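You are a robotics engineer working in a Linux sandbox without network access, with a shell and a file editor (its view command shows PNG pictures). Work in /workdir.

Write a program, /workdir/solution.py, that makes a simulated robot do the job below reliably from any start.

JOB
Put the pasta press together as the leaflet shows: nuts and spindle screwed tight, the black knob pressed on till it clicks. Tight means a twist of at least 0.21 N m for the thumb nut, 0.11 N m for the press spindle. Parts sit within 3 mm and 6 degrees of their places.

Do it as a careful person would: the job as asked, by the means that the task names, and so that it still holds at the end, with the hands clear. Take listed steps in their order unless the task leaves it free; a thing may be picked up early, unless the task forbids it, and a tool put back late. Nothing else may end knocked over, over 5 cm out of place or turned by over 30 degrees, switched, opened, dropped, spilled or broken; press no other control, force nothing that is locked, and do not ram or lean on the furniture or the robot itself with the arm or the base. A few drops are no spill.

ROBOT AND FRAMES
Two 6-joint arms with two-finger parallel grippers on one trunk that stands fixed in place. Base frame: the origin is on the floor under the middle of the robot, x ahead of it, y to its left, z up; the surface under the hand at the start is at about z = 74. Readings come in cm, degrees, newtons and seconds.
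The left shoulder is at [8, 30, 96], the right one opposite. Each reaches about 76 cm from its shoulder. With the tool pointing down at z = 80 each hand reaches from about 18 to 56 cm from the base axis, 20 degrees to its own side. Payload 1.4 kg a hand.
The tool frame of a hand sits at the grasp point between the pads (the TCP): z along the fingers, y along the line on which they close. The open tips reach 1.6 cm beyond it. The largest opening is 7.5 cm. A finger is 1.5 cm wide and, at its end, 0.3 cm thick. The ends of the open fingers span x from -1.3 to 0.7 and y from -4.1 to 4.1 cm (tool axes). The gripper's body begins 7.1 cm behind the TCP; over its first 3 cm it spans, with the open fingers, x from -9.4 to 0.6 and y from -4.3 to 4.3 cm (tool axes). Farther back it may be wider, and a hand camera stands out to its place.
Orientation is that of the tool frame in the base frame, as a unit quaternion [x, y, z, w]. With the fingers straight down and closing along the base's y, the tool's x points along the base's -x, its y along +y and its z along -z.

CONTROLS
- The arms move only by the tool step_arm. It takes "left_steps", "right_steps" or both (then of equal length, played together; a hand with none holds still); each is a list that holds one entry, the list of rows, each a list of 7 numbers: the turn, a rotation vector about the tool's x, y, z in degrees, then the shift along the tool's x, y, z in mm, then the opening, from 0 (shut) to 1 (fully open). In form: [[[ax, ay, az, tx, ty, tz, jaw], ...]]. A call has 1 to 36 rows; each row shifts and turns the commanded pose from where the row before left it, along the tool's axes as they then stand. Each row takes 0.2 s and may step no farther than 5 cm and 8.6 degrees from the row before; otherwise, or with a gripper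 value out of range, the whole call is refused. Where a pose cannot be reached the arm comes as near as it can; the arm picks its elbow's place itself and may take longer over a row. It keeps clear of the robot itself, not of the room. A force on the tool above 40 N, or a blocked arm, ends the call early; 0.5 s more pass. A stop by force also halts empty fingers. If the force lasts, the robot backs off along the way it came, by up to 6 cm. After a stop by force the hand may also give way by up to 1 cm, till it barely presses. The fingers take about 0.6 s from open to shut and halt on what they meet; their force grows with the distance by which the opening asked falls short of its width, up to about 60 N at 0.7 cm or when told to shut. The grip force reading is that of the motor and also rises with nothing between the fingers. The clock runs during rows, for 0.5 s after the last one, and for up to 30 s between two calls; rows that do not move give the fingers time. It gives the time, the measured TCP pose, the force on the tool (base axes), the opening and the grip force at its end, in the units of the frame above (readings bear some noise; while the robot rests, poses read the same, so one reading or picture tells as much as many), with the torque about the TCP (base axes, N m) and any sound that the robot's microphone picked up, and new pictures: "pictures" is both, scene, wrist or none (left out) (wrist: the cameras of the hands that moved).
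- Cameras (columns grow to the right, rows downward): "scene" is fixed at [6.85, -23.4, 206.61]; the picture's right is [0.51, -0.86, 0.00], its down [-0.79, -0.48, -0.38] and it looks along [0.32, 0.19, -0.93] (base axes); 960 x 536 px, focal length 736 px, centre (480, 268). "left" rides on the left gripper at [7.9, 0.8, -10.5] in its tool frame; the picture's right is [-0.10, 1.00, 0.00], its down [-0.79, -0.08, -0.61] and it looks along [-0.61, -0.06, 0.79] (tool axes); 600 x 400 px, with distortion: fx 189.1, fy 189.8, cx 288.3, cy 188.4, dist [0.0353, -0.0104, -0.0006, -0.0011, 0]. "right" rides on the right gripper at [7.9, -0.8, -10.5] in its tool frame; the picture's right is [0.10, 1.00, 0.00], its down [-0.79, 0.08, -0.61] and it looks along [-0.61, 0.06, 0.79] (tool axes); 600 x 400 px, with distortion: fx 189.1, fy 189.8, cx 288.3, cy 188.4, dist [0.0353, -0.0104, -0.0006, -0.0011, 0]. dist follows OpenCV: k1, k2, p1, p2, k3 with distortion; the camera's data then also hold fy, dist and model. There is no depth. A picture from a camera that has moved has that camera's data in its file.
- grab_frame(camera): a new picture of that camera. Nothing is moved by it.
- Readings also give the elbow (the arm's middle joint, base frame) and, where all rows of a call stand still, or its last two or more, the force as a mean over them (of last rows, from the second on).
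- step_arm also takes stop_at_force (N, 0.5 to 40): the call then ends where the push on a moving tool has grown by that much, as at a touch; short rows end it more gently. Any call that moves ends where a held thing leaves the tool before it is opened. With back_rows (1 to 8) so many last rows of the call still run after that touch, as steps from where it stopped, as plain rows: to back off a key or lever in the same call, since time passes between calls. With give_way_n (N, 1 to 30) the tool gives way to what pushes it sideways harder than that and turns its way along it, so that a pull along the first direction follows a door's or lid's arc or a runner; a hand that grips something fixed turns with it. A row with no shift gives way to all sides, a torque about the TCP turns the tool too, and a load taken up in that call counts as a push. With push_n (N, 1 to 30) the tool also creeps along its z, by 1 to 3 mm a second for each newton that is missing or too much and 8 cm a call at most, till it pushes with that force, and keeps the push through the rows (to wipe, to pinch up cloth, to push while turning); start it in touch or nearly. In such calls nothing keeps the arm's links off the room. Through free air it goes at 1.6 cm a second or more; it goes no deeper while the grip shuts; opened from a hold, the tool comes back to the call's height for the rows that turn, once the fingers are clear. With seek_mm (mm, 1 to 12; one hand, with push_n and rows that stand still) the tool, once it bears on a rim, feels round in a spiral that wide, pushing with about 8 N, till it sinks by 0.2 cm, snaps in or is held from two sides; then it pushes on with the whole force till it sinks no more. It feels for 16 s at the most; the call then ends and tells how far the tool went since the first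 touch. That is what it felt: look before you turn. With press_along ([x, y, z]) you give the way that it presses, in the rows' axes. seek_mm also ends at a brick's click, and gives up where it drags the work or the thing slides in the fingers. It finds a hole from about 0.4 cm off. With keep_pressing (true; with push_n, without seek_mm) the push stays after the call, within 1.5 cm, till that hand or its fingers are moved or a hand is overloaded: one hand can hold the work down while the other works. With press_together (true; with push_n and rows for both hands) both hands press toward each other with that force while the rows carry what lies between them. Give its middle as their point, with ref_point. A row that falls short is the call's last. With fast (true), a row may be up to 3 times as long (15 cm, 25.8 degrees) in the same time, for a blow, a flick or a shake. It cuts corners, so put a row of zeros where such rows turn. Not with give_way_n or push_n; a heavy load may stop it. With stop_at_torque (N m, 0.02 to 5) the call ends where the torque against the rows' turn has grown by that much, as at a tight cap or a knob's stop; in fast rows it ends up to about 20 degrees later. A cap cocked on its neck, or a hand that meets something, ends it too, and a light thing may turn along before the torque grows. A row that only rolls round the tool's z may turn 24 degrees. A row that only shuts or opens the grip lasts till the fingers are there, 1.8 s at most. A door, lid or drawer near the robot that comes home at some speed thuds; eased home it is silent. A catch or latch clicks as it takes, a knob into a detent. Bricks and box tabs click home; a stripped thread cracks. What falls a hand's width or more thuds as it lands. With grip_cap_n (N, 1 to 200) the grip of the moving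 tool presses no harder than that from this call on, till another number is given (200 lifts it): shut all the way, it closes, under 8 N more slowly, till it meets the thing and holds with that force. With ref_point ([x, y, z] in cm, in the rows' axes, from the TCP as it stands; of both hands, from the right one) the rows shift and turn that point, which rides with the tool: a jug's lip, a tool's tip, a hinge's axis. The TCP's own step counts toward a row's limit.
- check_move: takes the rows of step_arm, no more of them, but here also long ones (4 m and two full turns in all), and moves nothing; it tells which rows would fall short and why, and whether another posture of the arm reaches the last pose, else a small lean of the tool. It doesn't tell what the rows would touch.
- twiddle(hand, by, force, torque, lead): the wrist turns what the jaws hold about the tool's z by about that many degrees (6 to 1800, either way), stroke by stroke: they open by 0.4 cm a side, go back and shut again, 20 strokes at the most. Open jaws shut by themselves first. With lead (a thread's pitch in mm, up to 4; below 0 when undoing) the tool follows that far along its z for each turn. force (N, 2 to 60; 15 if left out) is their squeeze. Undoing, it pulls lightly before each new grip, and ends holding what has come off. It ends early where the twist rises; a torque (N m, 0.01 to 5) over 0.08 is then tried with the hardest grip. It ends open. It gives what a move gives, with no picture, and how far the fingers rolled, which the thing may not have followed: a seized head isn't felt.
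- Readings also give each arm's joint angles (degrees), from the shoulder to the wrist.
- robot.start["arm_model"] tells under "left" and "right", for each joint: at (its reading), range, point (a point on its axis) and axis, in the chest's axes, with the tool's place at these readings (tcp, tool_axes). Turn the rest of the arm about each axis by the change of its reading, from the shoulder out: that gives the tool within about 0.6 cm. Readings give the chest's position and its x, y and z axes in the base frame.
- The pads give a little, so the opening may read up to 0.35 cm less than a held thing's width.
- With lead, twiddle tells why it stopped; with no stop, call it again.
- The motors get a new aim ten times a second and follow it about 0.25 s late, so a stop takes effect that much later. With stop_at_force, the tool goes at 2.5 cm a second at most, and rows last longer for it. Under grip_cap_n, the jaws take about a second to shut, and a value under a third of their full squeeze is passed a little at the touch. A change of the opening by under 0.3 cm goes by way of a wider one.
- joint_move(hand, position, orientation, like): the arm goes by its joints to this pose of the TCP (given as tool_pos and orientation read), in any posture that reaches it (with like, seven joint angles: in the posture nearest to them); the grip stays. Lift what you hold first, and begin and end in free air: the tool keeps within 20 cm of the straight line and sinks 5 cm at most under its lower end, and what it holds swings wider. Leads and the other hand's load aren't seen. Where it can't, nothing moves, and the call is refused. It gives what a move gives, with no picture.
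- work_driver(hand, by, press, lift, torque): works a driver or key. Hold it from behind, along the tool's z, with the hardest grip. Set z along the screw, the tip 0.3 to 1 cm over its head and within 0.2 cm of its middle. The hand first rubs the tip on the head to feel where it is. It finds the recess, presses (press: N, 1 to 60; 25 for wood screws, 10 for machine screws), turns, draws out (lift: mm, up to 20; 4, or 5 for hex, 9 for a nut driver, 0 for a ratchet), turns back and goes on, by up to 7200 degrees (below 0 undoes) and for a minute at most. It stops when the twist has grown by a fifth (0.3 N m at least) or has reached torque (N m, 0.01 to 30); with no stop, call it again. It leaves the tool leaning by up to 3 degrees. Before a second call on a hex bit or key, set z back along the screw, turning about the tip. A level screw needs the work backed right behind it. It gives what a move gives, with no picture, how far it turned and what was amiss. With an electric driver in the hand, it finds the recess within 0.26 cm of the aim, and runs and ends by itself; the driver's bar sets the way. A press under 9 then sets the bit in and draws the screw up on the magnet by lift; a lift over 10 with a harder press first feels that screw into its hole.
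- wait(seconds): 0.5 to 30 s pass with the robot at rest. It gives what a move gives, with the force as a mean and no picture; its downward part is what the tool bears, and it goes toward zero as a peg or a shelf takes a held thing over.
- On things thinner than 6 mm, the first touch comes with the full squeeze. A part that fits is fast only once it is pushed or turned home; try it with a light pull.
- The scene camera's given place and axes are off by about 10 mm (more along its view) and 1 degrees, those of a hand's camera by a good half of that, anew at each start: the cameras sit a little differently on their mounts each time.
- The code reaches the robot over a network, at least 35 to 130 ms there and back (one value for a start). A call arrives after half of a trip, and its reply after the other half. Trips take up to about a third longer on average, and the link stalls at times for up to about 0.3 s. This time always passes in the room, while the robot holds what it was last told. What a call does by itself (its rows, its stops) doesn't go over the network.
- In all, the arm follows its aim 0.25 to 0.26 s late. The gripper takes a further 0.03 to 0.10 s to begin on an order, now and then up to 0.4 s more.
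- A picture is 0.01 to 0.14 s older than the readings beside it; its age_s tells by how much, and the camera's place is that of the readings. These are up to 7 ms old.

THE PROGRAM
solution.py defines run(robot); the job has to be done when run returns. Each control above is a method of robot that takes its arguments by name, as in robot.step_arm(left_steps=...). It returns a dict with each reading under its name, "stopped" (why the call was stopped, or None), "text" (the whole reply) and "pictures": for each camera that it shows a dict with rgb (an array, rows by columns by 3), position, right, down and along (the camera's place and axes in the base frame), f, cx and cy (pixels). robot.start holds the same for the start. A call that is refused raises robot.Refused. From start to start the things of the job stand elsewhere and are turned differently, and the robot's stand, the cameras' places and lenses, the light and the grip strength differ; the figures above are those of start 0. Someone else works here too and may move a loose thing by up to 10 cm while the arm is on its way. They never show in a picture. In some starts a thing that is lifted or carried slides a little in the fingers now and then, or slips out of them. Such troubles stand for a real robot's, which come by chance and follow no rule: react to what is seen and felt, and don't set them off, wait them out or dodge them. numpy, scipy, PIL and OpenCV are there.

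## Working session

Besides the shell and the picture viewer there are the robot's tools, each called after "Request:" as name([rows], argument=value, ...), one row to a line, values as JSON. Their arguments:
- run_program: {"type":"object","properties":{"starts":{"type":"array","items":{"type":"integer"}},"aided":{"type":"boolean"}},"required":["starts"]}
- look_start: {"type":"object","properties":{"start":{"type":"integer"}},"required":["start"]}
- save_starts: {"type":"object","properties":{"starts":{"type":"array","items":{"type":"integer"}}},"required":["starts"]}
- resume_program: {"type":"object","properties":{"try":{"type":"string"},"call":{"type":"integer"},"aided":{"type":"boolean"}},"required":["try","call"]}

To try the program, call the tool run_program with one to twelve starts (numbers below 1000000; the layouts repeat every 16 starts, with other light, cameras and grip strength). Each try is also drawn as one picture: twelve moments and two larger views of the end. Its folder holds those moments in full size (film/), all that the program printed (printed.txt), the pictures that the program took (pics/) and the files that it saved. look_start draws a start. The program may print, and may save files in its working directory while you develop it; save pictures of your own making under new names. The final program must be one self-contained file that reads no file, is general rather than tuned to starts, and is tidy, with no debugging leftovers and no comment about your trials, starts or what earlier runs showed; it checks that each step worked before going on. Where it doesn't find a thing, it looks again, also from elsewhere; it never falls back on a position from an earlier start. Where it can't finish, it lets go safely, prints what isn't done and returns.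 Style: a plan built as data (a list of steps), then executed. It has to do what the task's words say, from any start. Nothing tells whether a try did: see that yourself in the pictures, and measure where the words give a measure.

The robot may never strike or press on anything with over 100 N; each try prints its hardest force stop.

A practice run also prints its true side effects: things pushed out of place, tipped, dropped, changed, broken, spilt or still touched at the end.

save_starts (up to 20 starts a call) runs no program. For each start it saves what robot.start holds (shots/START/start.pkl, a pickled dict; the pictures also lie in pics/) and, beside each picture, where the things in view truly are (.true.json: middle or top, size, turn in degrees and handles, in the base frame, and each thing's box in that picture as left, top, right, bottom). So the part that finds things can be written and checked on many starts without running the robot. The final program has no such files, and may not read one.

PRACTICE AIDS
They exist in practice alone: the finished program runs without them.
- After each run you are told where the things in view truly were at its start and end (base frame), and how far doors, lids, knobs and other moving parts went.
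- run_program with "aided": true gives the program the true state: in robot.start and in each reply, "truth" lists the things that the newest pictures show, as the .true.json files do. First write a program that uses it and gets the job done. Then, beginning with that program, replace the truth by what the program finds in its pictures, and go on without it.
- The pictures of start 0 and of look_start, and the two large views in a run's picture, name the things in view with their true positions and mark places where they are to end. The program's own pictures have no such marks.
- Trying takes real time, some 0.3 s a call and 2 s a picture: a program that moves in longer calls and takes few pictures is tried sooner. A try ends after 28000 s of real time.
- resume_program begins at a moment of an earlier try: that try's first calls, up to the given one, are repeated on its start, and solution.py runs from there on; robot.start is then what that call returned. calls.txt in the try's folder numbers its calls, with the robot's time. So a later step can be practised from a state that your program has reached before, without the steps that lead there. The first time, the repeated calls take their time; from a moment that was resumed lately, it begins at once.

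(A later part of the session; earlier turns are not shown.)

Request:
run_program(starts=[48,49,50,51,52,53,54,55,57,60,61,63], aided=true)

```text
start 48: the program ran to its end; ended at 1885 s after 776 calls; force stops 0; side effects: none; picture: runs/029_start48/film.png
truly, at the start (base frame, cm): pasta die middle [46.3, 8.3, 75.0], turned -73.0 degrees; press barrel middle [49.3, 30.2, 78.2], turned -82.0 degrees; press piston middle [48.1, 21.6, 76.1], turned -118.0 degrees; press yoke middle [35.6, -16.2, 75.1], turned -106.0 degrees; hand wheel middle [62.2, -25.4, 75.1], turned -97.0 degrees; thumb nut middle [59.5, -0.5, 74.8], turned -76.0 degrees; thumb nut middle [51.2, -18.8, 74.8], turned -97.0 degrees; press spindle middle [48.5, -38.0, 80.3], turned -90.0 degrees; spindle knob middle [51.8, 15.3, 75.0], turned -99.0 degrees; leaflet middle [74.7, 5.3, 87.3], turned -95.0 degrees
truly, at the end (base frame, cm): press barrel middle [50.0, -5.0, 83.9], turned -82.0 degrees; press yoke middle [50.0, -5.1, 89.3], turned -90.0 degrees; hand wheel middle [50.0, -5.0, 94.2], turned -49.0 degrees; thumb nut middle [50.0, 0.2, 90.8], turned -74.0 degrees; thumb nut middle [50.0, -10.2, 90.8], turned -134.0 degrees; press spindle middle [50.0, -5.1, 90.9], turned -49.0 degrees; spindle knob middle [50.0, -5.1, 96.5], turned -129.0 degrees
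done

start 49: the program ran to its end; ended at 1772 s after 754 calls; force stops 0; side effects: none; picture: runs/029_start49/film.png
truly, at the start (base frame, cm): pasta die middle [34.7, -0.3, 75.0], turned -82.0 degrees; press barrel middle [39.7, 27.7, 78.2], turned -124.0 degrees; press piston middle [48.6, 21.4, 76.1], turned -98.0 degrees; press yoke middle [35.7, -13.5, 75.1], turned -71.0 degrees; hand wheel middle [43.4, -27.5, 75.1], turned -89.0 degrees; thumb nut middle [41.1, 8.5, 74.8], turned -125.0 degrees; thumb nut middle [51.6, -19.6, 74.8], turned -77.0 degrees; spindle knob middle [47.6, 7.3, 75.0], turned -81.0 degrees; leaflet middle [73.9, -0.5, 87.3], turned -86.0 degrees
truly, at the end (base frame, cm): press barrel middle [50.0, -5.0, 83.9], turned -72.0 degrees; press yoke middle [50.0, -5.1, 89.3], turned -90.0 degrees; hand wheel middle [50.0, -5.0, 94.2], turned -50.0 degrees; thumb nut middle [50.0, 0.2, 90.8], turned -159.0 degrees; thumb nut middle [50.0, -10.2, 90.8], turned -109.0 degrees; press spindle middle [50.0, -5.1, 90.9], turned -49.0 degrees; spindle knob middle [50.0, -5.1, 96.5], turned -81.0 degrees
done

start 50: the program ran to its end; ended at 1782 s after 760 calls; force stops 0; side effects: none; picture: runs/029_start50/film.png
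truly, at the start (base frame, cm): pasta die middle [33.2, 1.4, 75.0], turned -78.0 degrees; press barrel middle [39.7, 27.3, 78.2], turned -90.0 degrees; press piston middle [47.0, 21.2, 76.1], turned -108.0 degrees; press yoke middle [40.5, -18.4, 75.1], turned -72.0 degrees; hand wheel middle [63.5, -19.1, 75.1], turned -102.0 degrees; thumb nut middle [61.3, 6.2, 74.8], turned -121.0 degrees; thumb nut middle [50.5, -23.2, 74.8], turned -83.0 degrees; spindle knob middle [43.3, 10.2, 75.0], turned -113.0 degrees
truly, at the end (base frame, cm): press barrel middle [50.0, -5.0, 83.9], turned -35.0 degrees; press piston middle [50.1, -5.0, 83.1], turned -96.0 degrees; press yoke middle [50.0, -5.1, 89.3], turned -90.0 degrees; hand wheel middle [50.0, -5.1, 94.2], turned -50.0 degrees; thumb nut middle [50.0, 0.2, 90.8], turned -159.0 degrees; thumb nut middle [50.0, -10.2, 90.8], turned -133.0 degrees; press spindle middle [50.0, -5.1, 90.9], turned -50.0 degrees; spindle knob middle [50.0, -5.1, 96.5], turned -133.0 degrees
Trouble in the step 'stand the barrel over the die': the left hand has no clear way.
Trouble in the step 'set the left nut on its post': the nut slipped out of the fingers.
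Trouble in the step 'set the left nut on its post': the left hand was stopped on its way: stopped in row 1 (left hand): the held thing left the tool; the commanded pose is now the measured one.
done

start 51: the program ran to its end; ended at 2055 s after 851 calls; force stops 0; side effects: none; picture: runs/029_start51/film.png
truly, at the start (base frame, cm): pasta die middle [44.1, 11.9, 75.0], turned -81.0 degrees; press barrel middle [62.6, 23.3, 78.2], turned -127.0 degrees; press piston middle [35.8, 13.3, 76.1], turned -86.0 degrees; press yoke middle [41.7, -23.8, 75.1], turned -119.0 degrees; hand wheel middle [53.6, -27.6, 75.1], turned -81.0 degrees; thumb nut middle [58.2, 10.8, 74.8], turned -76.0 degrees; thumb nut middle [50.3, -18.9, 74.8], turned -97.0 degrees; press spindle middle [48.5, -38.0, 80.3], turned -90.0 degrees; spindle knob middle [45.4, 19.6, 75.0], turned -88.0 degrees; leaflet middle [75.6, -14.9, 87.3], turned -100.0 degrees
truly, at the end (base frame, cm): press barrel middle [49.9, -5.1, 83.9], turned -120.0 degrees; press piston middle [50.0, -5.1, 83.1], turned -58.0 degrees; press yoke middle [50.1, -5.1, 89.3], turned -90.0 degrees; hand wheel middle [50.0, -5.1, 94.2], turned -51.0 degrees; thumb nut middle [50.0, 0.2, 90.8], turned -110.0 degrees; thumb nut middle [50.0, -10.2, 90.8], turned 136.0 degrees; press spindle middle [50.1, -5.1, 90.9], turned -51.0 degrees; spindle knob middle [50.1, -5.1, 96.5], turned -102.0 degrees
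Trouble in the step 'set the right nut on its post': the nut slipped out of the fingers.
Trouble in the step 'set the right nut on its post': the nut slipped out of the fingers.
done

start 52: the program ran to its end; ended at 1813 s after 781 calls; force stops 0; side effects: none; picture: runs/029_start52/film.png
truly, at the start (base frame, cm): pasta die middle [39.3, 7.0, 75.0], turned -73.0 degrees; press barrel middle [47.0, 30.2, 78.2], turned -125.0 degrees; press piston middle [45.6, 18.3, 76.1], turned -124.0 degrees; press yoke middle [43.6, -22.4, 75.1], turned -58.0 degrees; hand wheel middle [63.6, -21.4, 75.1], turned -110.0 degrees; thumb nut middle [48.7, 8.2, 74.8], turned -81.0 degrees; thumb nut middle [53.0, -23.9, 74.8], turned -101.0 degrees; press spindle middle [48.5, -38.0, 80.3], turned -90.0 degrees; spindle knob middle [53.6, 7.1, 75.0], turned -79.0 degrees; leaflet middle [75.4, 9.0, 87.3], turned -92.0 degrees
truly, at the end (base frame, cm): press barrel middle [50.1, -5.0, 83.9], turned -126.0 degrees; press yoke middle [50.0, -5.0, 89.3], turned 90.0 degrees; hand wheel middle [50.0, -5.0, 94.2], turned -51.0 degrees; thumb nut middle [50.0, 0.2, 90.8], turned -99.0 degrees; thumb nut middle [50.0, -10.2, 90.8], turned -138.0 degrees; press spindle middle [50.0, -5.0, 90.9], turned -51.0 degrees; spindle knob middle [50.0, -5.0, 96.5], turned -63.0 degrees
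done

start 53: the program ran to its end; ended at 1812 s after 775 calls; force stops 0; side effects: none; picture: runs/029_start53/film.png
truly, at the start (base frame, cm): pasta die middle [45.5, 8.4, 75.0], turned -99.0 degrees; press barrel middle [58.1, 26.1, 78.2], turned -92.0 degrees; press piston middle [48.3, 19.0, 76.1], turned -100.0 degrees; press yoke middle [37.1, -16.2, 75.1], turned -87.0 degrees; hand wheel middle [58.1, -29.9, 75.1], turned -92.0 degrees; thumb nut middle [53.9, 10.8, 74.8], turned -85.0 degrees; thumb nut middle [47.0, -20.7, 74.8], turned -72.0 degrees; press spindle middle [48.5, -38.0, 80.3], turned -90.0 degrees; spindle knob middle [59.6, 17.7, 75.0], turned -94.0 degrees; leaflet middle [76.9, -10.2, 87.3], turned -85.0 degrees
truly, at the end (base frame, cm): press barrel middle [50.1, -5.0, 83.9], turned -88.0 degrees; press yoke middle [49.9, -5.0, 89.3], turned -90.0 degrees; hand wheel middle [49.9, -5.1, 94.2], turned -50.0 degrees; thumb nut middle [50.0, 0.2, 90.8], turned -131.0 degrees; thumb nut middle [50.0, -10.2, 90.8], turned -111.0 degrees; press spindle middle [49.9, -5.0, 90.9], turned -50.0 degrees; spindle knob middle [49.9, -5.0, 96.5], turned -121.0 degrees
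done

start 54: the program ran to its end; ended at 965 s after 361 calls; force stops 0; side effects: none; picture: runs/029_start54/film.png
truly, at the start (base frame, cm): pasta die middle [47.7, 11.2, 75.0], turned -74.0 degrees; press barrel middle [65.9, 13.6, 78.2], turned -73.0 degrees; press piston middle [37.0, 14.6, 76.1], turned -72.0 degrees; press yoke middle [38.7, -14.6, 75.1], turned -92.0 degrees; hand wheel middle [57.8, -28.8, 75.1], turned -85.0 degrees; thumb nut middle [61.4, 6.5, 74.8], turned -83.0 degrees; thumb nut middle [52.7, -18.3, 74.8], turned -60.0 degrees; press spindle middle [48.5, -38.0, 80.3], turned -90.0 degrees; spindle knob middle [47.4, 18.0, 75.0], turned -89.0 degrees; leaflet middle [80.6, -14.5, 87.3], turned -71.0 degrees
truly, at the end (base frame, cm): press barrel middle [49.9, -4.9, 83.9], turned -57.0 degrees; press piston middle [49.9, -4.9, 83.1], turned -46.0 degrees; press yoke middle [50.0, -5.0, 89.3], turned -91.0 degrees; hand wheel middle [57.8, -28.8, 75.1], turned -85.0 degrees; thumb nut middle [50.0, 0.2, 90.8], turned -157.0 degrees; thumb nut middle [52.7, -18.3, 74.8], turned -60.0 degrees; press spindle middle [48.5, -38.0, 80.3], turned -90.0 degrees; spindle knob middle [47.4, 18.0, 75.0], turned -89.0 degrees
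Trouble in the step 'set the left nut on its post': the nut slipped out of the fingers.
Trouble in the step 'set the left nut on its post': the left nut does not rest in its place.
Trouble in the step 'set the left nut on its post': the left nut does not rest in its place.
Trouble in the step 'set the left nut on its post': the left nut does not rest in its place.
Trouble in the step 'set the left nut on its post': the left nut does not rest in its place.
Trouble in the step 'set the left nut on its post': the left nut does not rest in its place.
FAILED set the left nut on its post

start 55: the program ran to its end; ended at 2189 s after 928 calls; force stops 0; side effects: none; picture: runs/029_start55/film.png
truly, at the start (base frame, cm): pasta die middle [34.6, -1.2, 75.0], turned -113.0 degrees; press barrel middle [54.8, 25.9, 78.2], turned -54.0 degrees; press piston middle [41.1, 13.3, 76.1], turned -75.0 degrees; press yoke middle [39.9, -18.8, 75.1], turned -69.0 degrees; hand wheel middle [64.2, -26.5, 75.1], turned -101.0 degrees; thumb nut middle [51.3, 11.3, 74.8], turned -114.0 degrees; thumb nut middle [51.1, -22.6, 74.8], turned -54.0 degrees; press spindle middle [48.5, -38.0, 80.3], turned -90.0 degrees; spindle knob middle [56.6, 14.6, 75.0], turned -86.0 degrees; leaflet middle [76.0, 5.7, 87.3], turned -73.0 degrees
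truly, at the end (base frame, cm): press barrel middle [50.0, -5.0, 83.9], turned -48.0 degrees; press piston middle [50.1, -5.0, 83.1], turned -38.0 degrees; press yoke middle [50.0, -5.1, 89.3], turned 90.0 degrees; hand wheel middle [50.1, -5.0, 94.2], turned -49.0 degrees; thumb nut middle [50.0, 0.2, 90.8], turned -160.0 degrees; thumb nut middle [50.0, -10.2, 90.8], turned -90.0 degrees; press spindle middle [50.0, -5.1, 90.9], turned -49.0 degrees; spindle knob middle [50.0, -5.1, 96.5], turned -111.0 degrees
Trouble in the step 'lay the die in the base': the piston is not seen where it was.
Trouble in the step 'lay the die in the base': the die does not rest in its place.
Trouble in the step 'lay the die in the base': the die is nowhere in sight.
Trouble in the step 'set the right nut on its post': the nut slipped out of the fingers.
Trouble in the step 'put the wheel on the spindle': the wheel does not slip over the hexagon.
Trouble in the step 'press the knob on': the knob slipped out of the fingers.
done

start 57: the program ran to its end; ended at 1858 s after 771 calls; force stops 0; side effects: none; picture: runs/029_start57/film.png
truly, at the start (base frame, cm): pasta die middle [48.5, 10.4, 75.0], turned -78.0 degrees; press barrel middle [59.4, 22.3, 78.2], turned -88.0 degrees; press piston middle [47.1, 19.9, 76.1], turned -60.0 degrees; press yoke middle [43.6, -23.9, 75.1], turned -101.0 degrees; hand wheel middle [55.7, -27.5, 75.1], turned -85.0 degrees; thumb nut middle [59.2, 5.1, 74.8], turned -99.0 degrees; thumb nut middle [51.3, -17.9, 74.8], turned -98.0 degrees; spindle knob middle [54.7, 15.9, 75.0], turned -107.0 degrees; leaflet middle [72.9, -9.1, 87.3], turned -88.0 degrees
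truly, at the end (base frame, cm): press barrel middle [50.0, -5.0, 83.9], turned -80.0 degrees; press piston middle [50.0, -5.1, 83.1], turned -46.0 degrees; press yoke middle [50.1, -5.0, 89.3], turned -90.0 degrees; hand wheel middle [50.1, -5.0, 94.2], turned -49.0 degrees; thumb nut middle [50.0, 0.2, 90.8], turned -120.0 degrees; thumb nut middle [50.0, -10.2, 90.8], turned -132.0 degrees; press spindle middle [50.1, -5.0, 90.9], turned -49.0 degrees; spindle knob middle [50.1, -5.1, 96.5], turned -140.0 degrees; leaflet middle [72.9, -9.1, 87.3], turned -88.0 degrees
Trouble in the step 'slide the yoke over the posts': the yoke sticks on its way down.
done

start 60: the program ran to its end; ended at 1918 s after 782 calls; force stops 0; side effects: none; picture: runs/029_start60/film.png
truly, at the start (base frame, cm): pasta die middle [48.4, 9.1, 75.0], turned -66.0 degrees; press barrel middle [64.7, 15.6, 78.2], turned -129.0 degrees; press piston middle [42.7, 18.5, 76.1], turned -99.0 degrees; press yoke middle [43.6, -23.4, 75.1], turned -73.0 degrees; hand wheel middle [57.8, -28.4, 75.1], turned -98.0 degrees; thumb nut middle [56.1, 9.1, 74.8], turned -87.0 degrees; thumb nut middle [55.4, -18.7, 74.8], turned -74.0 degrees; press spindle middle [48.5, -38.0, 80.3], turned -90.0 degrees; spindle knob middle [57.5, 14.9, 75.0], turned -64.0 degrees
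truly, at the end (base frame, cm): press barrel middle [50.0, -5.0, 83.9], turned -116.0 degrees; press piston middle [50.1, -5.0, 83.1], turned -84.0 degrees; press yoke middle [50.0, -5.1, 89.3], turned 90.0 degrees; hand wheel middle [50.0, -5.1, 94.2], turned -51.0 degrees; thumb nut middle [50.0, 0.2, 90.8], turned -130.0 degrees; thumb nut middle [50.0, -10.2, 90.8], turned -109.0 degrees; press spindle middle [50.0, -5.1, 90.9], turned -50.0 degrees; spindle knob middle [50.0, -5.1, 96.5], turned -76.0 degrees
done

start 61: the program ran to its end; ended at 1779 s after 760 calls; force stops 0; side effects: none; picture: runs/029_start61/film.png
truly, at the start (base frame, cm): pasta die middle [47.1, 15.0, 75.0], turned -90.0 degrees; press barrel middle [48.6, 33.0, 78.2], turned -77.0 degrees; press piston middle [38.8, 11.6, 76.1], turned -80.0 degrees; press yoke middle [33.5, -15.4, 75.1], turned -106.0 degrees; hand wheel middle [44.7, -18.9, 75.1], turned -101.0 degrees; thumb nut middle [58.8, 11.0, 74.8], turned -66.0 degrees; thumb nut middle [53.7, -14.7, 74.8], turned -92.0 degrees; press spindle middle [48.5, -33.0, 80.3], turned -90.0 degrees; spindle knob middle [65.7, 20.5, 75.0], turned -100.0 degrees
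truly, at the end (base frame, cm): press barrel middle [50.1, 0.0, 83.9], turned -82.0 degrees; press yoke middle [50.0, 0.0, 89.3], turned -90.0 degrees; hand wheel middle [50.0, -0.1, 94.2], turned -52.0 degrees; thumb nut middle [50.0, 5.2, 90.8], turned -89.0 degrees; thumb nut middle [50.0, -5.2, 90.8], turned -134.0 degrees; press spindle middle [50.0, 0.0, 90.9], turned -52.0 degrees; spindle knob middle [50.0, 0.0, 96.5], turned -115.0 degrees
done

start 63: the program ran to its end; ended at 1800 s after 777 calls; force stops 0; side effects: none; picture: runs/029_start63/film.png
truly, at the start (base frame, cm): pasta die middle [39.0, 11.7, 75.0], turned -116.0 degrees; press barrel middle [45.5, 29.5, 78.2], turned -79.0 degrees; press piston middle [47.2, 10.7, 76.1], turned -84.0 degrees; press yoke middle [41.6, -17.3, 75.1], turned -78.0 degrees; hand wheel middle [54.5, -28.5, 75.1], turned -92.0 degrees; thumb nut middle [54.6, 11.4, 74.8], turned -98.0 degrees; thumb nut middle [54.2, -19.7, 74.8], turned -70.0 degrees; spindle knob middle [52.4, 16.8, 75.0], turned -70.0 degrees; leaflet middle [78.6, -14.9, 87.3], turned -70.0 degrees
truly, at the end (base frame, cm): press barrel middle [50.0, -5.0, 83.9], turned -79.0 degrees; press yoke middle [50.0, -5.1, 89.3], turned -90.0 degrees; hand wheel middle [49.9, -5.1, 94.2], turned -50.0 degrees; thumb nut middle [50.0, 0.2, 90.8], turned -125.0 degrees; thumb nut middle [50.0, -10.2, 90.8], turned -90.0 degrees; press spindle middle [50.0, -5.1, 90.9], turned -50.0 degrees; spindle knob middle [50.0, -5.1, 96.5], turned -102.0 degrees
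Trouble in the step 'set the left nut on its post': the nut is not seen where it was.
done
```

```bash
cd /workdir; ls; wc -l src/*; ls runs | tail -20
```

```text
build.py
old
pics
runs
shots
solution.py
src
start0
tmp
  123 src/a_geom.py
  129 src/b_shapes.py
   52 src/c_models.py
  140 src/d_picture.py
  242 src/e_world.py
  152 src/f_find.py
  145 src/g_plan.py
  142 src/h_hands.py
  125 src/i_eyes.py
  488 src/j_tasks.py
   56 src/k_run.py
   71 src/x_dev.py
    2 src/x_run.py
 1867 total
028_start39
028_start40
028_start41
028_start42
028_start43
028_start45
028_start46
029_start48
029_start49
029_start50
029_start51
029_start52
029_start53
029_start54
029_start55
029_start57
029_start60
029_start61
029_start63
b
```

```bash
cd /workdir; cat src/j_tasks.py
```

```text
from i_eyes import *  # build:drop
from collections import namedtuple

# Where a part is pinched above its foot, its width there, and the height that the fingers have to pass.
Grip = namedtuple("Grip", "height width top")
GRIPS = {"die": Grip(1.8, 4.6, 2.0), "barrel": Grip(7.3, 5.6, 8.5), "piston": Grip(3.6, 2.2, 4.2),
         "yoke": Grip(1.4, 3.6, 2.2), "nut": Grip(1.4, 3.0, 1.6), "spindle": Grip(6.6, 2.8, 8.0),
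         "wheel": Grip(2.1, 2.9, 2.3), "knob": Grip(1.4, 2.2, 2.1)}
# How far a threaded part is turned at a time, at what pace, and the growth of the twist that ends it.
Swing = namedtuple("Swing", "degrees pace stop")


class Task:
    """The work of one step. `do` raises Trouble where something fails, and may then be called again."""

    def __init__(self, eyes, step):
        self.eyes, self.hands, self.world = eyes, eyes.hands, eyes.world
        self.part, self.spec, self.hand = step.part, step.spec, None

    @property
    def thing(self):
        return self.world.things[self.part]

    @property
    def grip(self):
        return GRIPS[self.thing.kind]

    @property
    def arm(self):
        return self.world.arms[self.hand]

    @property
    def height(self):
        return self.thing.pose[2, 3]

    def spot(self, z):
        return np.array([0.0, self.spec.y, z])

    def glide(self, *poses, **options):
        return self.hands.glide(self.hand, *poses, **options)

    def look(self, **options):
        return self.eyes.look(self.hand, OTHER[self.hand], **options)

    def settle(self, pose, within):
        """Whether the tool rests near enough to a pose; if not, it comes down to it anew."""
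        near = np.linalg.norm(pose[:3, 3] - self.arm.tool.pose[:3, 3]) < within
        if not near:
            note("  resettle", self.arm.tool.pose[:3, 3] - pose[:3, 3])  # dev
            self.hands.sink_to(self.hand, pose)
        return near

    def shut(self):
        """Shut the fingers and see that the part is between them."""
        self.hands.set_jaw(self.hand, 0.0)
        if not -0.55 < self.arm.opening - self.grip.width < 0.3:
            note("  opening", self.arm.opening)  # dev
            self.hands.set_jaw(self.hand, self.grip.width + 1.2)
            raise Trouble(f"the fingers missed the {self.part}")

    def twist_felt(self):
        """The torque with which the part resists a clockwise turn about its axis, in N m."""
        force, torque = (self.hands.reply[self.hand + name] for name in ("_contact_force", "_ft_torque"))
        return torque[2] + np.cross((self.arm.tool.pose[:3, 3] - self.spot(0)) / 100, force)[2]

    def abandon(self):
        """Leave nothing in the fingers."""


class Survey(Task):
    shift = np.zeros(3)

    def do(self):
        shift, self.shift = self.shift, self.world.random.uniform((-4, -3, 0), (2, 3, 4))
        self.eyes.survey(shift)


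class StandClear(Task):
    def do(self):
        for hand in SIDE:
            if self.world.arms[hand].tied:
                self.eyes.park(hand)


class SetDown(Task):
    """Picks a part up and lowers it into its place."""
    TIP, FROM_ABOVE, MOST_TILT, MOST_OFFSET = 0, (False, True), 4.5, 0.27
    heading, lean, offset, origin, arrived = 0.0, 0.0, np.zeros(3), None, False

    def do(self):
        if self.thing.parent is None:
            self.arrived |= self.over_its_place()
            if self.arrived and self.rests_in_place():
                return
            self.eyes.search()
            if not self.thing.known:
                raise Trouble(f"the {self.part} is nowhere in sight")
            self.pick()
        self.carry()
        for _ in range(3):
            self.steer(self.spec.entry + 0.5)
            if self.enter(0.65):
                break
            self.draw_out()
            self.thing.loosen_in_hand(3.0, 0.25)
            self.look(tries=4)
        else:
            raise Trouble(f"the {self.part} does not go in")
        self.lower()
        self.release()
        if not self.rests_in_place():
            raise Trouble(f"the {self.part} does not rest in its place")

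    def placing_headings(self, bearing):
        if self.spec.stop < POST_TOP - 6:
            return [0]
        return [-90, 90] if self.thing.kind == "yoke" else bearing + np.arange(-70, 71, 10)

    def grips(self, hand):
        """The ways in which a hand can take and place the part: cost, hand, lean and the two headings."""
        thing, grip, spec, arm = self.thing, self.grip, self.spec, self.world.arms[hand]

        def best(point, headings, lean, space, rise):
            options = []
            for heading in headings:
                poses = [pinch_pose(point + up * UP, heading, lean) for up in (0, rise / 2, rise)]
                margin = min(joint_margin(arm.joints_for(pose)) for pose in poses)
                if margin > 2 and (gap := min(space.clearance(pose) for pose in poses)) > -0.28:
                    options.append((0.7 / (gap + 0.3) + 10 / margin + abs(wrap(heading - arm.bearing(point))) / 200, heading))
            return min(options, default=(np.inf, 0))

        here, there = apply(thing.pose, grip.height * UP), self.spot(spec.stop + grip.height)
        headings = heading_of(thing.pose) + np.array([-90, 90]) if thing.kind == "yoke" else arm.bearing(here) + np.arange(-80, 81, 5)
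        wide, narrow = (Space(self.world, arm, opening, [thing], []) for opening in (self.gape(), grip.width + 0.6))
        for lean in range(15, 56, 5):
            place = best(there, self.placing_headings(arm.bearing(there)), lean + self.TIP, narrow, spec.entry - spec.stop + 2.5)
            if place[0] < np.inf and (pick := best(here, headings, lean, wide, 4))[0] < np.inf:
                yield pick[0] + place[0] + lean / 40, hand, lean, pick[1], place[1]

    def over_its_place(self):
        return np.linalg.norm((self.thing.pose[:3, 3] - self.spot(0))[:2]) < 1.5 and self.height > 3

    def gape(self):
        return min(self.grip.width + (0.9 if self.over_its_place() else 2.0), FULL_OPENING)

    def choose_grip(self):
        """The hand, its lean and its headings for taking and placing. A part caught over its place is taken as it was left."""
        if self.hand is not None and self.over_its_place():
            return self.hand, self.lean, self.heading, self.heading
        nearer = "left" if self.thing.pose[1, 3] > 0 else "right"
        options = list(self.grips(nearer))
        if not options or min(options)[0] > 5:
            options += self.grips(OTHER[nearer])
        if not options:
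            self.thing.known = False
            raise Trouble(f"no hand has room to take the {self.part}")
        note("  grip", *min(options))  # dev
        return min(options)[1:]

    def pick(self):
        hands, thing, grip = self.hands, self.thing, self.grip
        self.hand, self.lean, heading, self.heading = self.choose_grip()
        lean = self.lean + self.TIP * self.over_its_place()
        yaw, above = heading_of(thing.pose), grip.top - grip.height

        def aim(up):
            veer = wrap(heading_of(thing.pose) - yaw) if thing.kind == "yoke" else 0
            return pinch_pose(apply(thing.pose, grip.height * UP) + up * UP, heading + veer, lean)

        self.eyes.park(OTHER[self.hand])
        hands.jaw[self.hand] = self.gape()
        hands.travel(self.hand, aim(above + 3.5))
        for up in (above + 1.6, 0):
            self.eyes.check_around(self.hand, thing)
            self.glide(aim(up), pace=0.4)
        for _ in range(2):
            self.eyes.look(self.hand)
            if self.settle(aim(0), within=0.16):
                break
        note("  pick error", untwist(inv(aim(0)) @ self.arm.tool.pose) * [57, 57, 57, 10, 10, 10])  # dev
        self.shut()
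        self.origin, self.arrived = self.arm.tool.pose, False
        hands.hold(self.hand, thing)
        self.glide(shifted(self.origin, (4.5 if thing.kind == "spindle" else 3) * UP), pace=0.6)
        self.eyes.look(self.hand)

    def attitude(self, turned_by):
        """The tool's axes when it holds the part upright."""
        local, level = self.thing.local, turn("z", self.heading + turned_by) @ DOWN
        axis = level @ local[:3, 2]
        R = rot(unit(np.cross(axis, UP)) * np.arccos(np.clip(axis[2], -1, 1))) @ level
        return turn("z", -wrap(azimuth(R @ local[:3, 0]), 180)) @ R if self.thing.kind == "yoke" else R

    def carrying_pose(self, z, turned_by=0.0):
        """The tool pose that holds the part over its place, with its foot at this height."""
        R = self.attitude(turned_by)
        return frame(R, self.spot(z) + self.offset - R @ self.thing.local[:3, 3])

    def work_poses(self):
        return [self.carrying_pose(z) for z in (self.spec.stop, self.spec.entry + 3)]

    def draw_out(self):
        if self.over_its_place() and self.height < self.spec.entry + 1:
            self.glide(shifted(self.arm.tool.pose, (self.spec.entry + 1.5 - self.height) * UP), pace=0.3, quiver=0.4)

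    def carry(self):
        self.draw_out()
        self.offset = np.zeros(3)
        self.eyes.observe(OTHER[self.hand], self.spot(self.spec.entry), self.thing.kind, self.work_poses())
        self.hands.travel(self.hand, self.carrying_pose(self.spec.entry + 1.7))

    def steer(self, z):
        """Bring the part to a height over its place, watched by both hands' cameras."""

        def there(within):
            miss = self.spot(z) - self.thing.pose[:3, 3]
            return np.linalg.norm(miss[:2]) < within and abs(miss[2]) < 0.3

        for within in (0.06, 0.06, 0.08, 0.1, 0.12):
            self.look()
            if there(within):
                return
            for _ in range(3):
                self.hands.sink_to(self.hand, self.carrying_pose(z))
                if there(0.05):
                    break

    def enter(self, depth):
        """Lower the part till it has entered its place; where it meets a rim, feel round for the opening."""
        inside, rim = (self.carrying_pose(self.spec.entry - d) for d in (depth, 0))
        spiral = [shifted(rim, turn("z", a) @ [0.08 + a / 3600, 0, 0]) for a in range(0, 1081, 45)]

        def entered():
            note("  enter", self.thing.pose[:3, 3], self.hands.reply[self.hand + "_contact_force"])  # dev
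            return self.height < self.spec.entry - depth / 2

        self.glide(inside, pace=0.18)
        if not entered():
            self.glide(inside, pace=0.18, push=1.0, quiver=0.4)
        if not entered():
            self.glide(shifted(rim, 0.2 * UP), rim, pace=0.18)
            self.glide(*spiral, rim, inside, pace=0.12, push=3.0, quiver=0.5)
        self.look()
        return entered() and np.linalg.norm((self.spot(0) - self.thing.pose[:3, 3])[:2]) < 0.45

    def trim(self):
        """Lean the command against the part's offset from the axis."""
        self.offset = np.clip(self.offset + 0.5 * (self.spot(0) - self.thing.pose[:3, 3]) * [1, 1, 0], -0.4, 0.4)

    def lower(self):
        for push in (0, 2, 4, 6):
            self.glide(self.carrying_pose(self.spec.stop), pace=0.25, push=push, quiver=0.4 + push / 15)
            self.look()
            if self.height < self.spec.stop + 0.25:
                return
        raise Trouble(f"the {self.part} sticks on its way down")

    def release(self):
        self.glide(self.arm.tool.pose, push=WEIGHT[self.thing.kind], quiver=0.4)
        self.thing.put(self.thing.pose, 2.0, 0.15)
        self.hands.set_jaw(self.hand, self.arm.opening + 0.9)
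        self.glide(shifted(self.arm.tool.pose, 3 * UP))

    def rests_in_place(self):
        """Whether the cameras show the part on its seat. If it is caught higher up, that is where it is known to be."""
        thing, spec = self.thing, self.spec
        seat = frame(turn("z", heading_of(thing.pose)), self.spot(spec.seat))
        guesses = [shifted(seat, up * UP) for up in np.arange(0, spec.entry - spec.seat + 0.6, 0.6)] + [thing.pose]
        for from_above in self.FROM_ABOVE:
            if from_above:
                self.eyes.inspect(self.spot(spec.seat + self.grip.top))
            thing.known = True
            thing.put(seat, 2.0, 0.15)
            if self.seen_seated(self.look(), guesses):
                thing.put(frame(turn("z", heading_of(thing.pose)), [*thing.pose[:2, 3], spec.seat]), (0, 0, 0.5), (0.03, 0.03, 0))
                thing.mounted = True
                return True
        return False

    def seen_seated(self, views, guesses):
        find_among(self.world, views, self.thing, guesses)
        pose = self.thing.pose
        note("  seen", self.thing.known, pose[:3, 3], np.degrees(pose[:2, 2]))  # dev
        return (self.thing.known and pose[2, 2] > np.cos(np.radians(self.MOST_TILT))
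                and np.linalg.norm(pose[:3, 3] - self.spot(self.spec.seat)) < self.MOST_OFFSET)

    def abandon(self):
        """Put the part back where it was taken from."""
        if self.thing.parent is not None:
            if not (self.over_its_place() and self.height < self.spec.entry - 0.3):
                self.draw_out()
                self.hands.travel(self.hand, shifted(self.origin, 4.5 * UP))
                self.glide(self.origin, pace=0.25, quiver=0.4)
            self.release()


class LayIn(SetDown):
    """The posts leave the hand room only if it leans further than the table allows, so the die goes in near edge first."""
    TIP, FROM_ABOVE, MOST_TILT, MOST_OFFSET = 10, (False, False), 5.0, 0.38

    def attitude(self, turned_by):
        return tool_pose(np.zeros(3), self.heading, self.lean + self.TIP)[:3, :3]

    def lower(self):
        """With its near edge drawn against the rim, the die's far edge clears the rim as it drops."""
        self.offset = np.array([-0.3, 0.0, 0.0])
        self.glide(self.carrying_pose(self.height), pace=0.12)
        super().lower()


class DropIn(SetDown):
    """Lets the piston sink into the barrel, in whose shade its top shows as a lighter grey disc."""
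    FROM_ABOVE = (True,)

    def seen_seated(self, views, guesses):
        view = min(views, key=lambda view: np.linalg.norm(view.camera[:2, 3]))
        middles = square(0.2, 0.05)[:, None] + self.spot(self.spec.seat + self.grip.top)
        ring = np.array([turn("z", a)[:, 0] for a in range(0, 360, 15)])
        disc, round_it = (sample(view.picture.rgb + 1, view.picture.project(apply(inv(view.camera), middles + radius * ring)))
                          for radius in self.grip.width / 2 + np.array([-0.2, 0.2]))
        note("  disc", np.median(disc.sum(2) / round_it.sum(2), axis=1).max(), np.median(disc[..., 0] / disc[..., 2]))  # dev
        if np.median(disc.sum(2) / round_it.sum(2), axis=1).max() > 1.12 and np.median(disc[..., 0] / disc[..., 2]) < 1.7:
            self.thing.put(guesses[0], 0, 0)
            return True
        find_among(self.world, views, self.thing, [pose for pose in guesses if pose[2, 3] + self.grip.top > self.spec.entry])
        return False


class KeyOn(SetDown):
    """Sets the wheel on the spindle, turned so that the hexagon takes it."""
    HEXAGON_TOP, PLAY = 21.35, 9.5

    def placing_headings(self, bearing):
        return [bearing + 35]

    def work_poses(self):
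        return [self.carrying_pose(z, by) for by in (0, -40, -80) for z in (self.spec.stop, self.spec.entry + 3)]

    def lower(self):
        for by in range(0, -73, -4):
            self.trim()
            self.glide(self.carrying_pose(self.HEXAGON_TOP - 0.7, by), pace=0.12, push=1.5, quiver=0.4)
            note("  key", by, self.thing.pose[:3, 3])  # dev
            if self.height < self.HEXAGON_TOP - 0.45:
                break
        else:
            raise Trouble("the wheel does not slip over the hexagon")
        self.heading += by
        self.offset = np.zeros(3)
        try:
            super().lower()
            self.centre()
        finally:
            self.heading -= by

    def centre(self):
        """Turn on till the hexagon's flanks bear, and back to the middle of the play."""
        for by in range(-2, -21, -2):
            self.glide(self.carrying_pose(self.spec.stop, by), pace=0.25)
            dev_key(self, by)  # dev
            if self.twist_felt() > 0.25:
                break
        self.glide(self.carrying_pose(self.spec.stop, wrap(heading_of(self.arm.tool.pose) - self.heading) + self.PLAY), pace=0.25)


class PressOn(SetDown):
    """Presses the knob on till it clicks."""

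    def pick(self):
        super().pick()
        self.hands.heard = ""

    def lower(self):
        for push in (3, 6, 10, 14, 18):
            self.trim()
            self.glide(self.carrying_pose(self.spec.stop), pace=0.18, push=push, quiver=0.4)
            if push >= 10 and re.search("snap|click", self.hands.heard):
                return
        raise Trouble("the knob does not click")


class RunDown(Task):
    """Turns a part down its thread, stroke by stroke, till it meets its seat."""
    LEAN, STROKE, MARGIN = 40, 120, 0.17
    BRISK, SLOW, NIBBLE = Swing(STROKE + 5, 0.6, 0.7), Swing(35, 0.15, 0.45), Swing(4.5, 0.3, 1.0)
    firm = 0

    def do(self):
        self.hand, self.firm = self.spec.hand, 0
        first, last = self.sweep()
        self.approach(first, last)
        for count in range(30):
            self.settle(self.holding_pose(first), within=0.25)
            self.shut()
            try:
                self.stroke(last)
            finally:
                self.glide(self.arm.tool.pose)
                self.hands.set_jaw(self.hand, self.grip.width + 1.2)
            self.glide(*map(self.holding_pose, np.linspace(first + wrap(heading_of(self.arm.tool.pose) - first), first, 12)))
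            if count % 3 == 0 or self.finished():
                self.watch()
            if self.finished():
                self.glide(self.holding_pose(first, 3))
                return
            self.glide(self.holding_pose(first), pace=0.2)
        raise Trouble(f"the {self.part} does not come to its seat")

    def turn_left(self):
        """The degrees that the part has yet to turn, going by its height."""
        return (self.height - self.spec.seat) / self.spec.pitch * 360

    def finished(self):
        return self.firm >= 2 or self.turn_left() < 45

    def holding_pose(self, heading, up=0.0):
        return pinch_pose(self.thing.pose[:3, 3] + (self.grip.height + up) * UP, heading, self.LEAN) @ frame(p=(0, 0, 0.2))

    def sweep(self):
        """The headings between which the hand can swing round the part."""
        space = Space(self.world, self.arm, self.grip.width + 1.2, [self.thing], [])

        def end(way):
            heading = self.arm.bearing(self.spot(0))
            for _ in range(self.STROKE // 10):
                poses = [self.holding_pose(heading + 5 * way, up) for up in (self.spec.seat - self.height, 0, 3)]
                if any(joint_margin(self.arm.joints_for(pose)) < 4 or space.clearance(pose) < -0.1 for pose in poses):
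                    break
                heading += 5 * way
            return heading

        note("  sweep", end(1), end(-1))  # dev
        return end(1), end(-1)

    def approach(self, first, last):
        work = [self.holding_pose(heading, up) for heading in np.linspace(first, last, 6) for up in (0, 3)]
        self.eyes.observe(OTHER[self.hand], self.spot(POST_TOP), self.thing.kind, work)
        self.hands.jaw[self.hand] = self.grip.width + 1.6
        self.hands.travel(self.hand, self.holding_pose(first, 3))
        for up in (1, 0):
            self.watch()
            self.glide(self.holding_pose(first, up), pace=0.3)

    def watch(self):
        """See that the part has come as far down the thread as its turns say."""
        if agreement(self.thing, *(view.support for view in self.look())) < 0.4:
            note("  LOOSENED")  # dev
            self.thing.loosen(0, (0.05, 0.05, 0.3))
            self.look()

    def swing(self, grasp, degrees, manner):
        """Carry the part, gripped in the given pose, further clockwise round its axis. Returns whether it stopped early."""
        axis, pitch, start = frame(p=self.thing.pose[:3, 3]), self.spec.pitch, self.arm.tool.pose
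        angles = wrap(heading_of(grasp) - heading_of(start)) + np.linspace(0, degrees, 2 + int(abs(degrees) / 10))[1:]
        poses = [axis @ frame(turn("z", -a), -pitch * a / 360 * UP) @ inv(axis) @ grasp for a in angles]
        stopped = self.glide(*poses, pace=manner.pace, push=1.0, stop_at_torque=manner.stop)
        turns = wrap(heading_of(start) - heading_of(self.arm.tool.pose)) / 360
        self.thing.local = shifted(self.thing.local, -pitch * turns * UP)
        if self.arm.opening < self.grip.width - 0.6:
            raise Trouble(f"the fingers came off the {self.part}")
        return stopped is not None

    def stroke(self, last):
        """Turn briskly well above the seat, slowly near it, and in nibbles once the part resists."""
        grasp, drag, resists = self.arm.tool.pose, self.hands.drag[self.hand], self.firm > 0
        felt = []  # dev
        for _ in range(50):
            left, free = wrap(heading_of(self.arm.tool.pose) - last), self.turn_left() - 90
            if self.finished() or left < self.NIBBLE.degrees:
                break
            manner = self.NIBBLE if resists else self.BRISK if free > self.SLOW.degrees else self.SLOW
            resists |= self.swing(grasp, min(manner.degrees, left, max(free, self.SLOW.degrees)), manner)
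            felt.append("BSN"[[self.BRISK, self.SLOW, self.NIBBLE].index(manner)] + "%.2f" % self.twist_felt())  # dev
            if self.twist_felt() - np.median(drag) > self.spec.twist + self.MARGIN:
                self.firm, resists = self.firm + 1, True
            elif manner is self.BRISK:
                drag.append(self.twist_felt())
        note("  stroke", round(self.turn_left()), np.median(drag), *felt)  # dev
        if self.firm >= 2 and self.turn_left() > 540:
            self.swing(grasp, wrap(heading_of(self.arm.tool.pose) - heading_of(grasp)), self.BRISK)
            raise Trouble(f"the {self.part} binds above its seat")


class Tighten(RunDown):
    """Turns a part down its thread till the twist on its seat has twice been well above what is asked."""

    def finished(self):
        return self.firm >= 2
```

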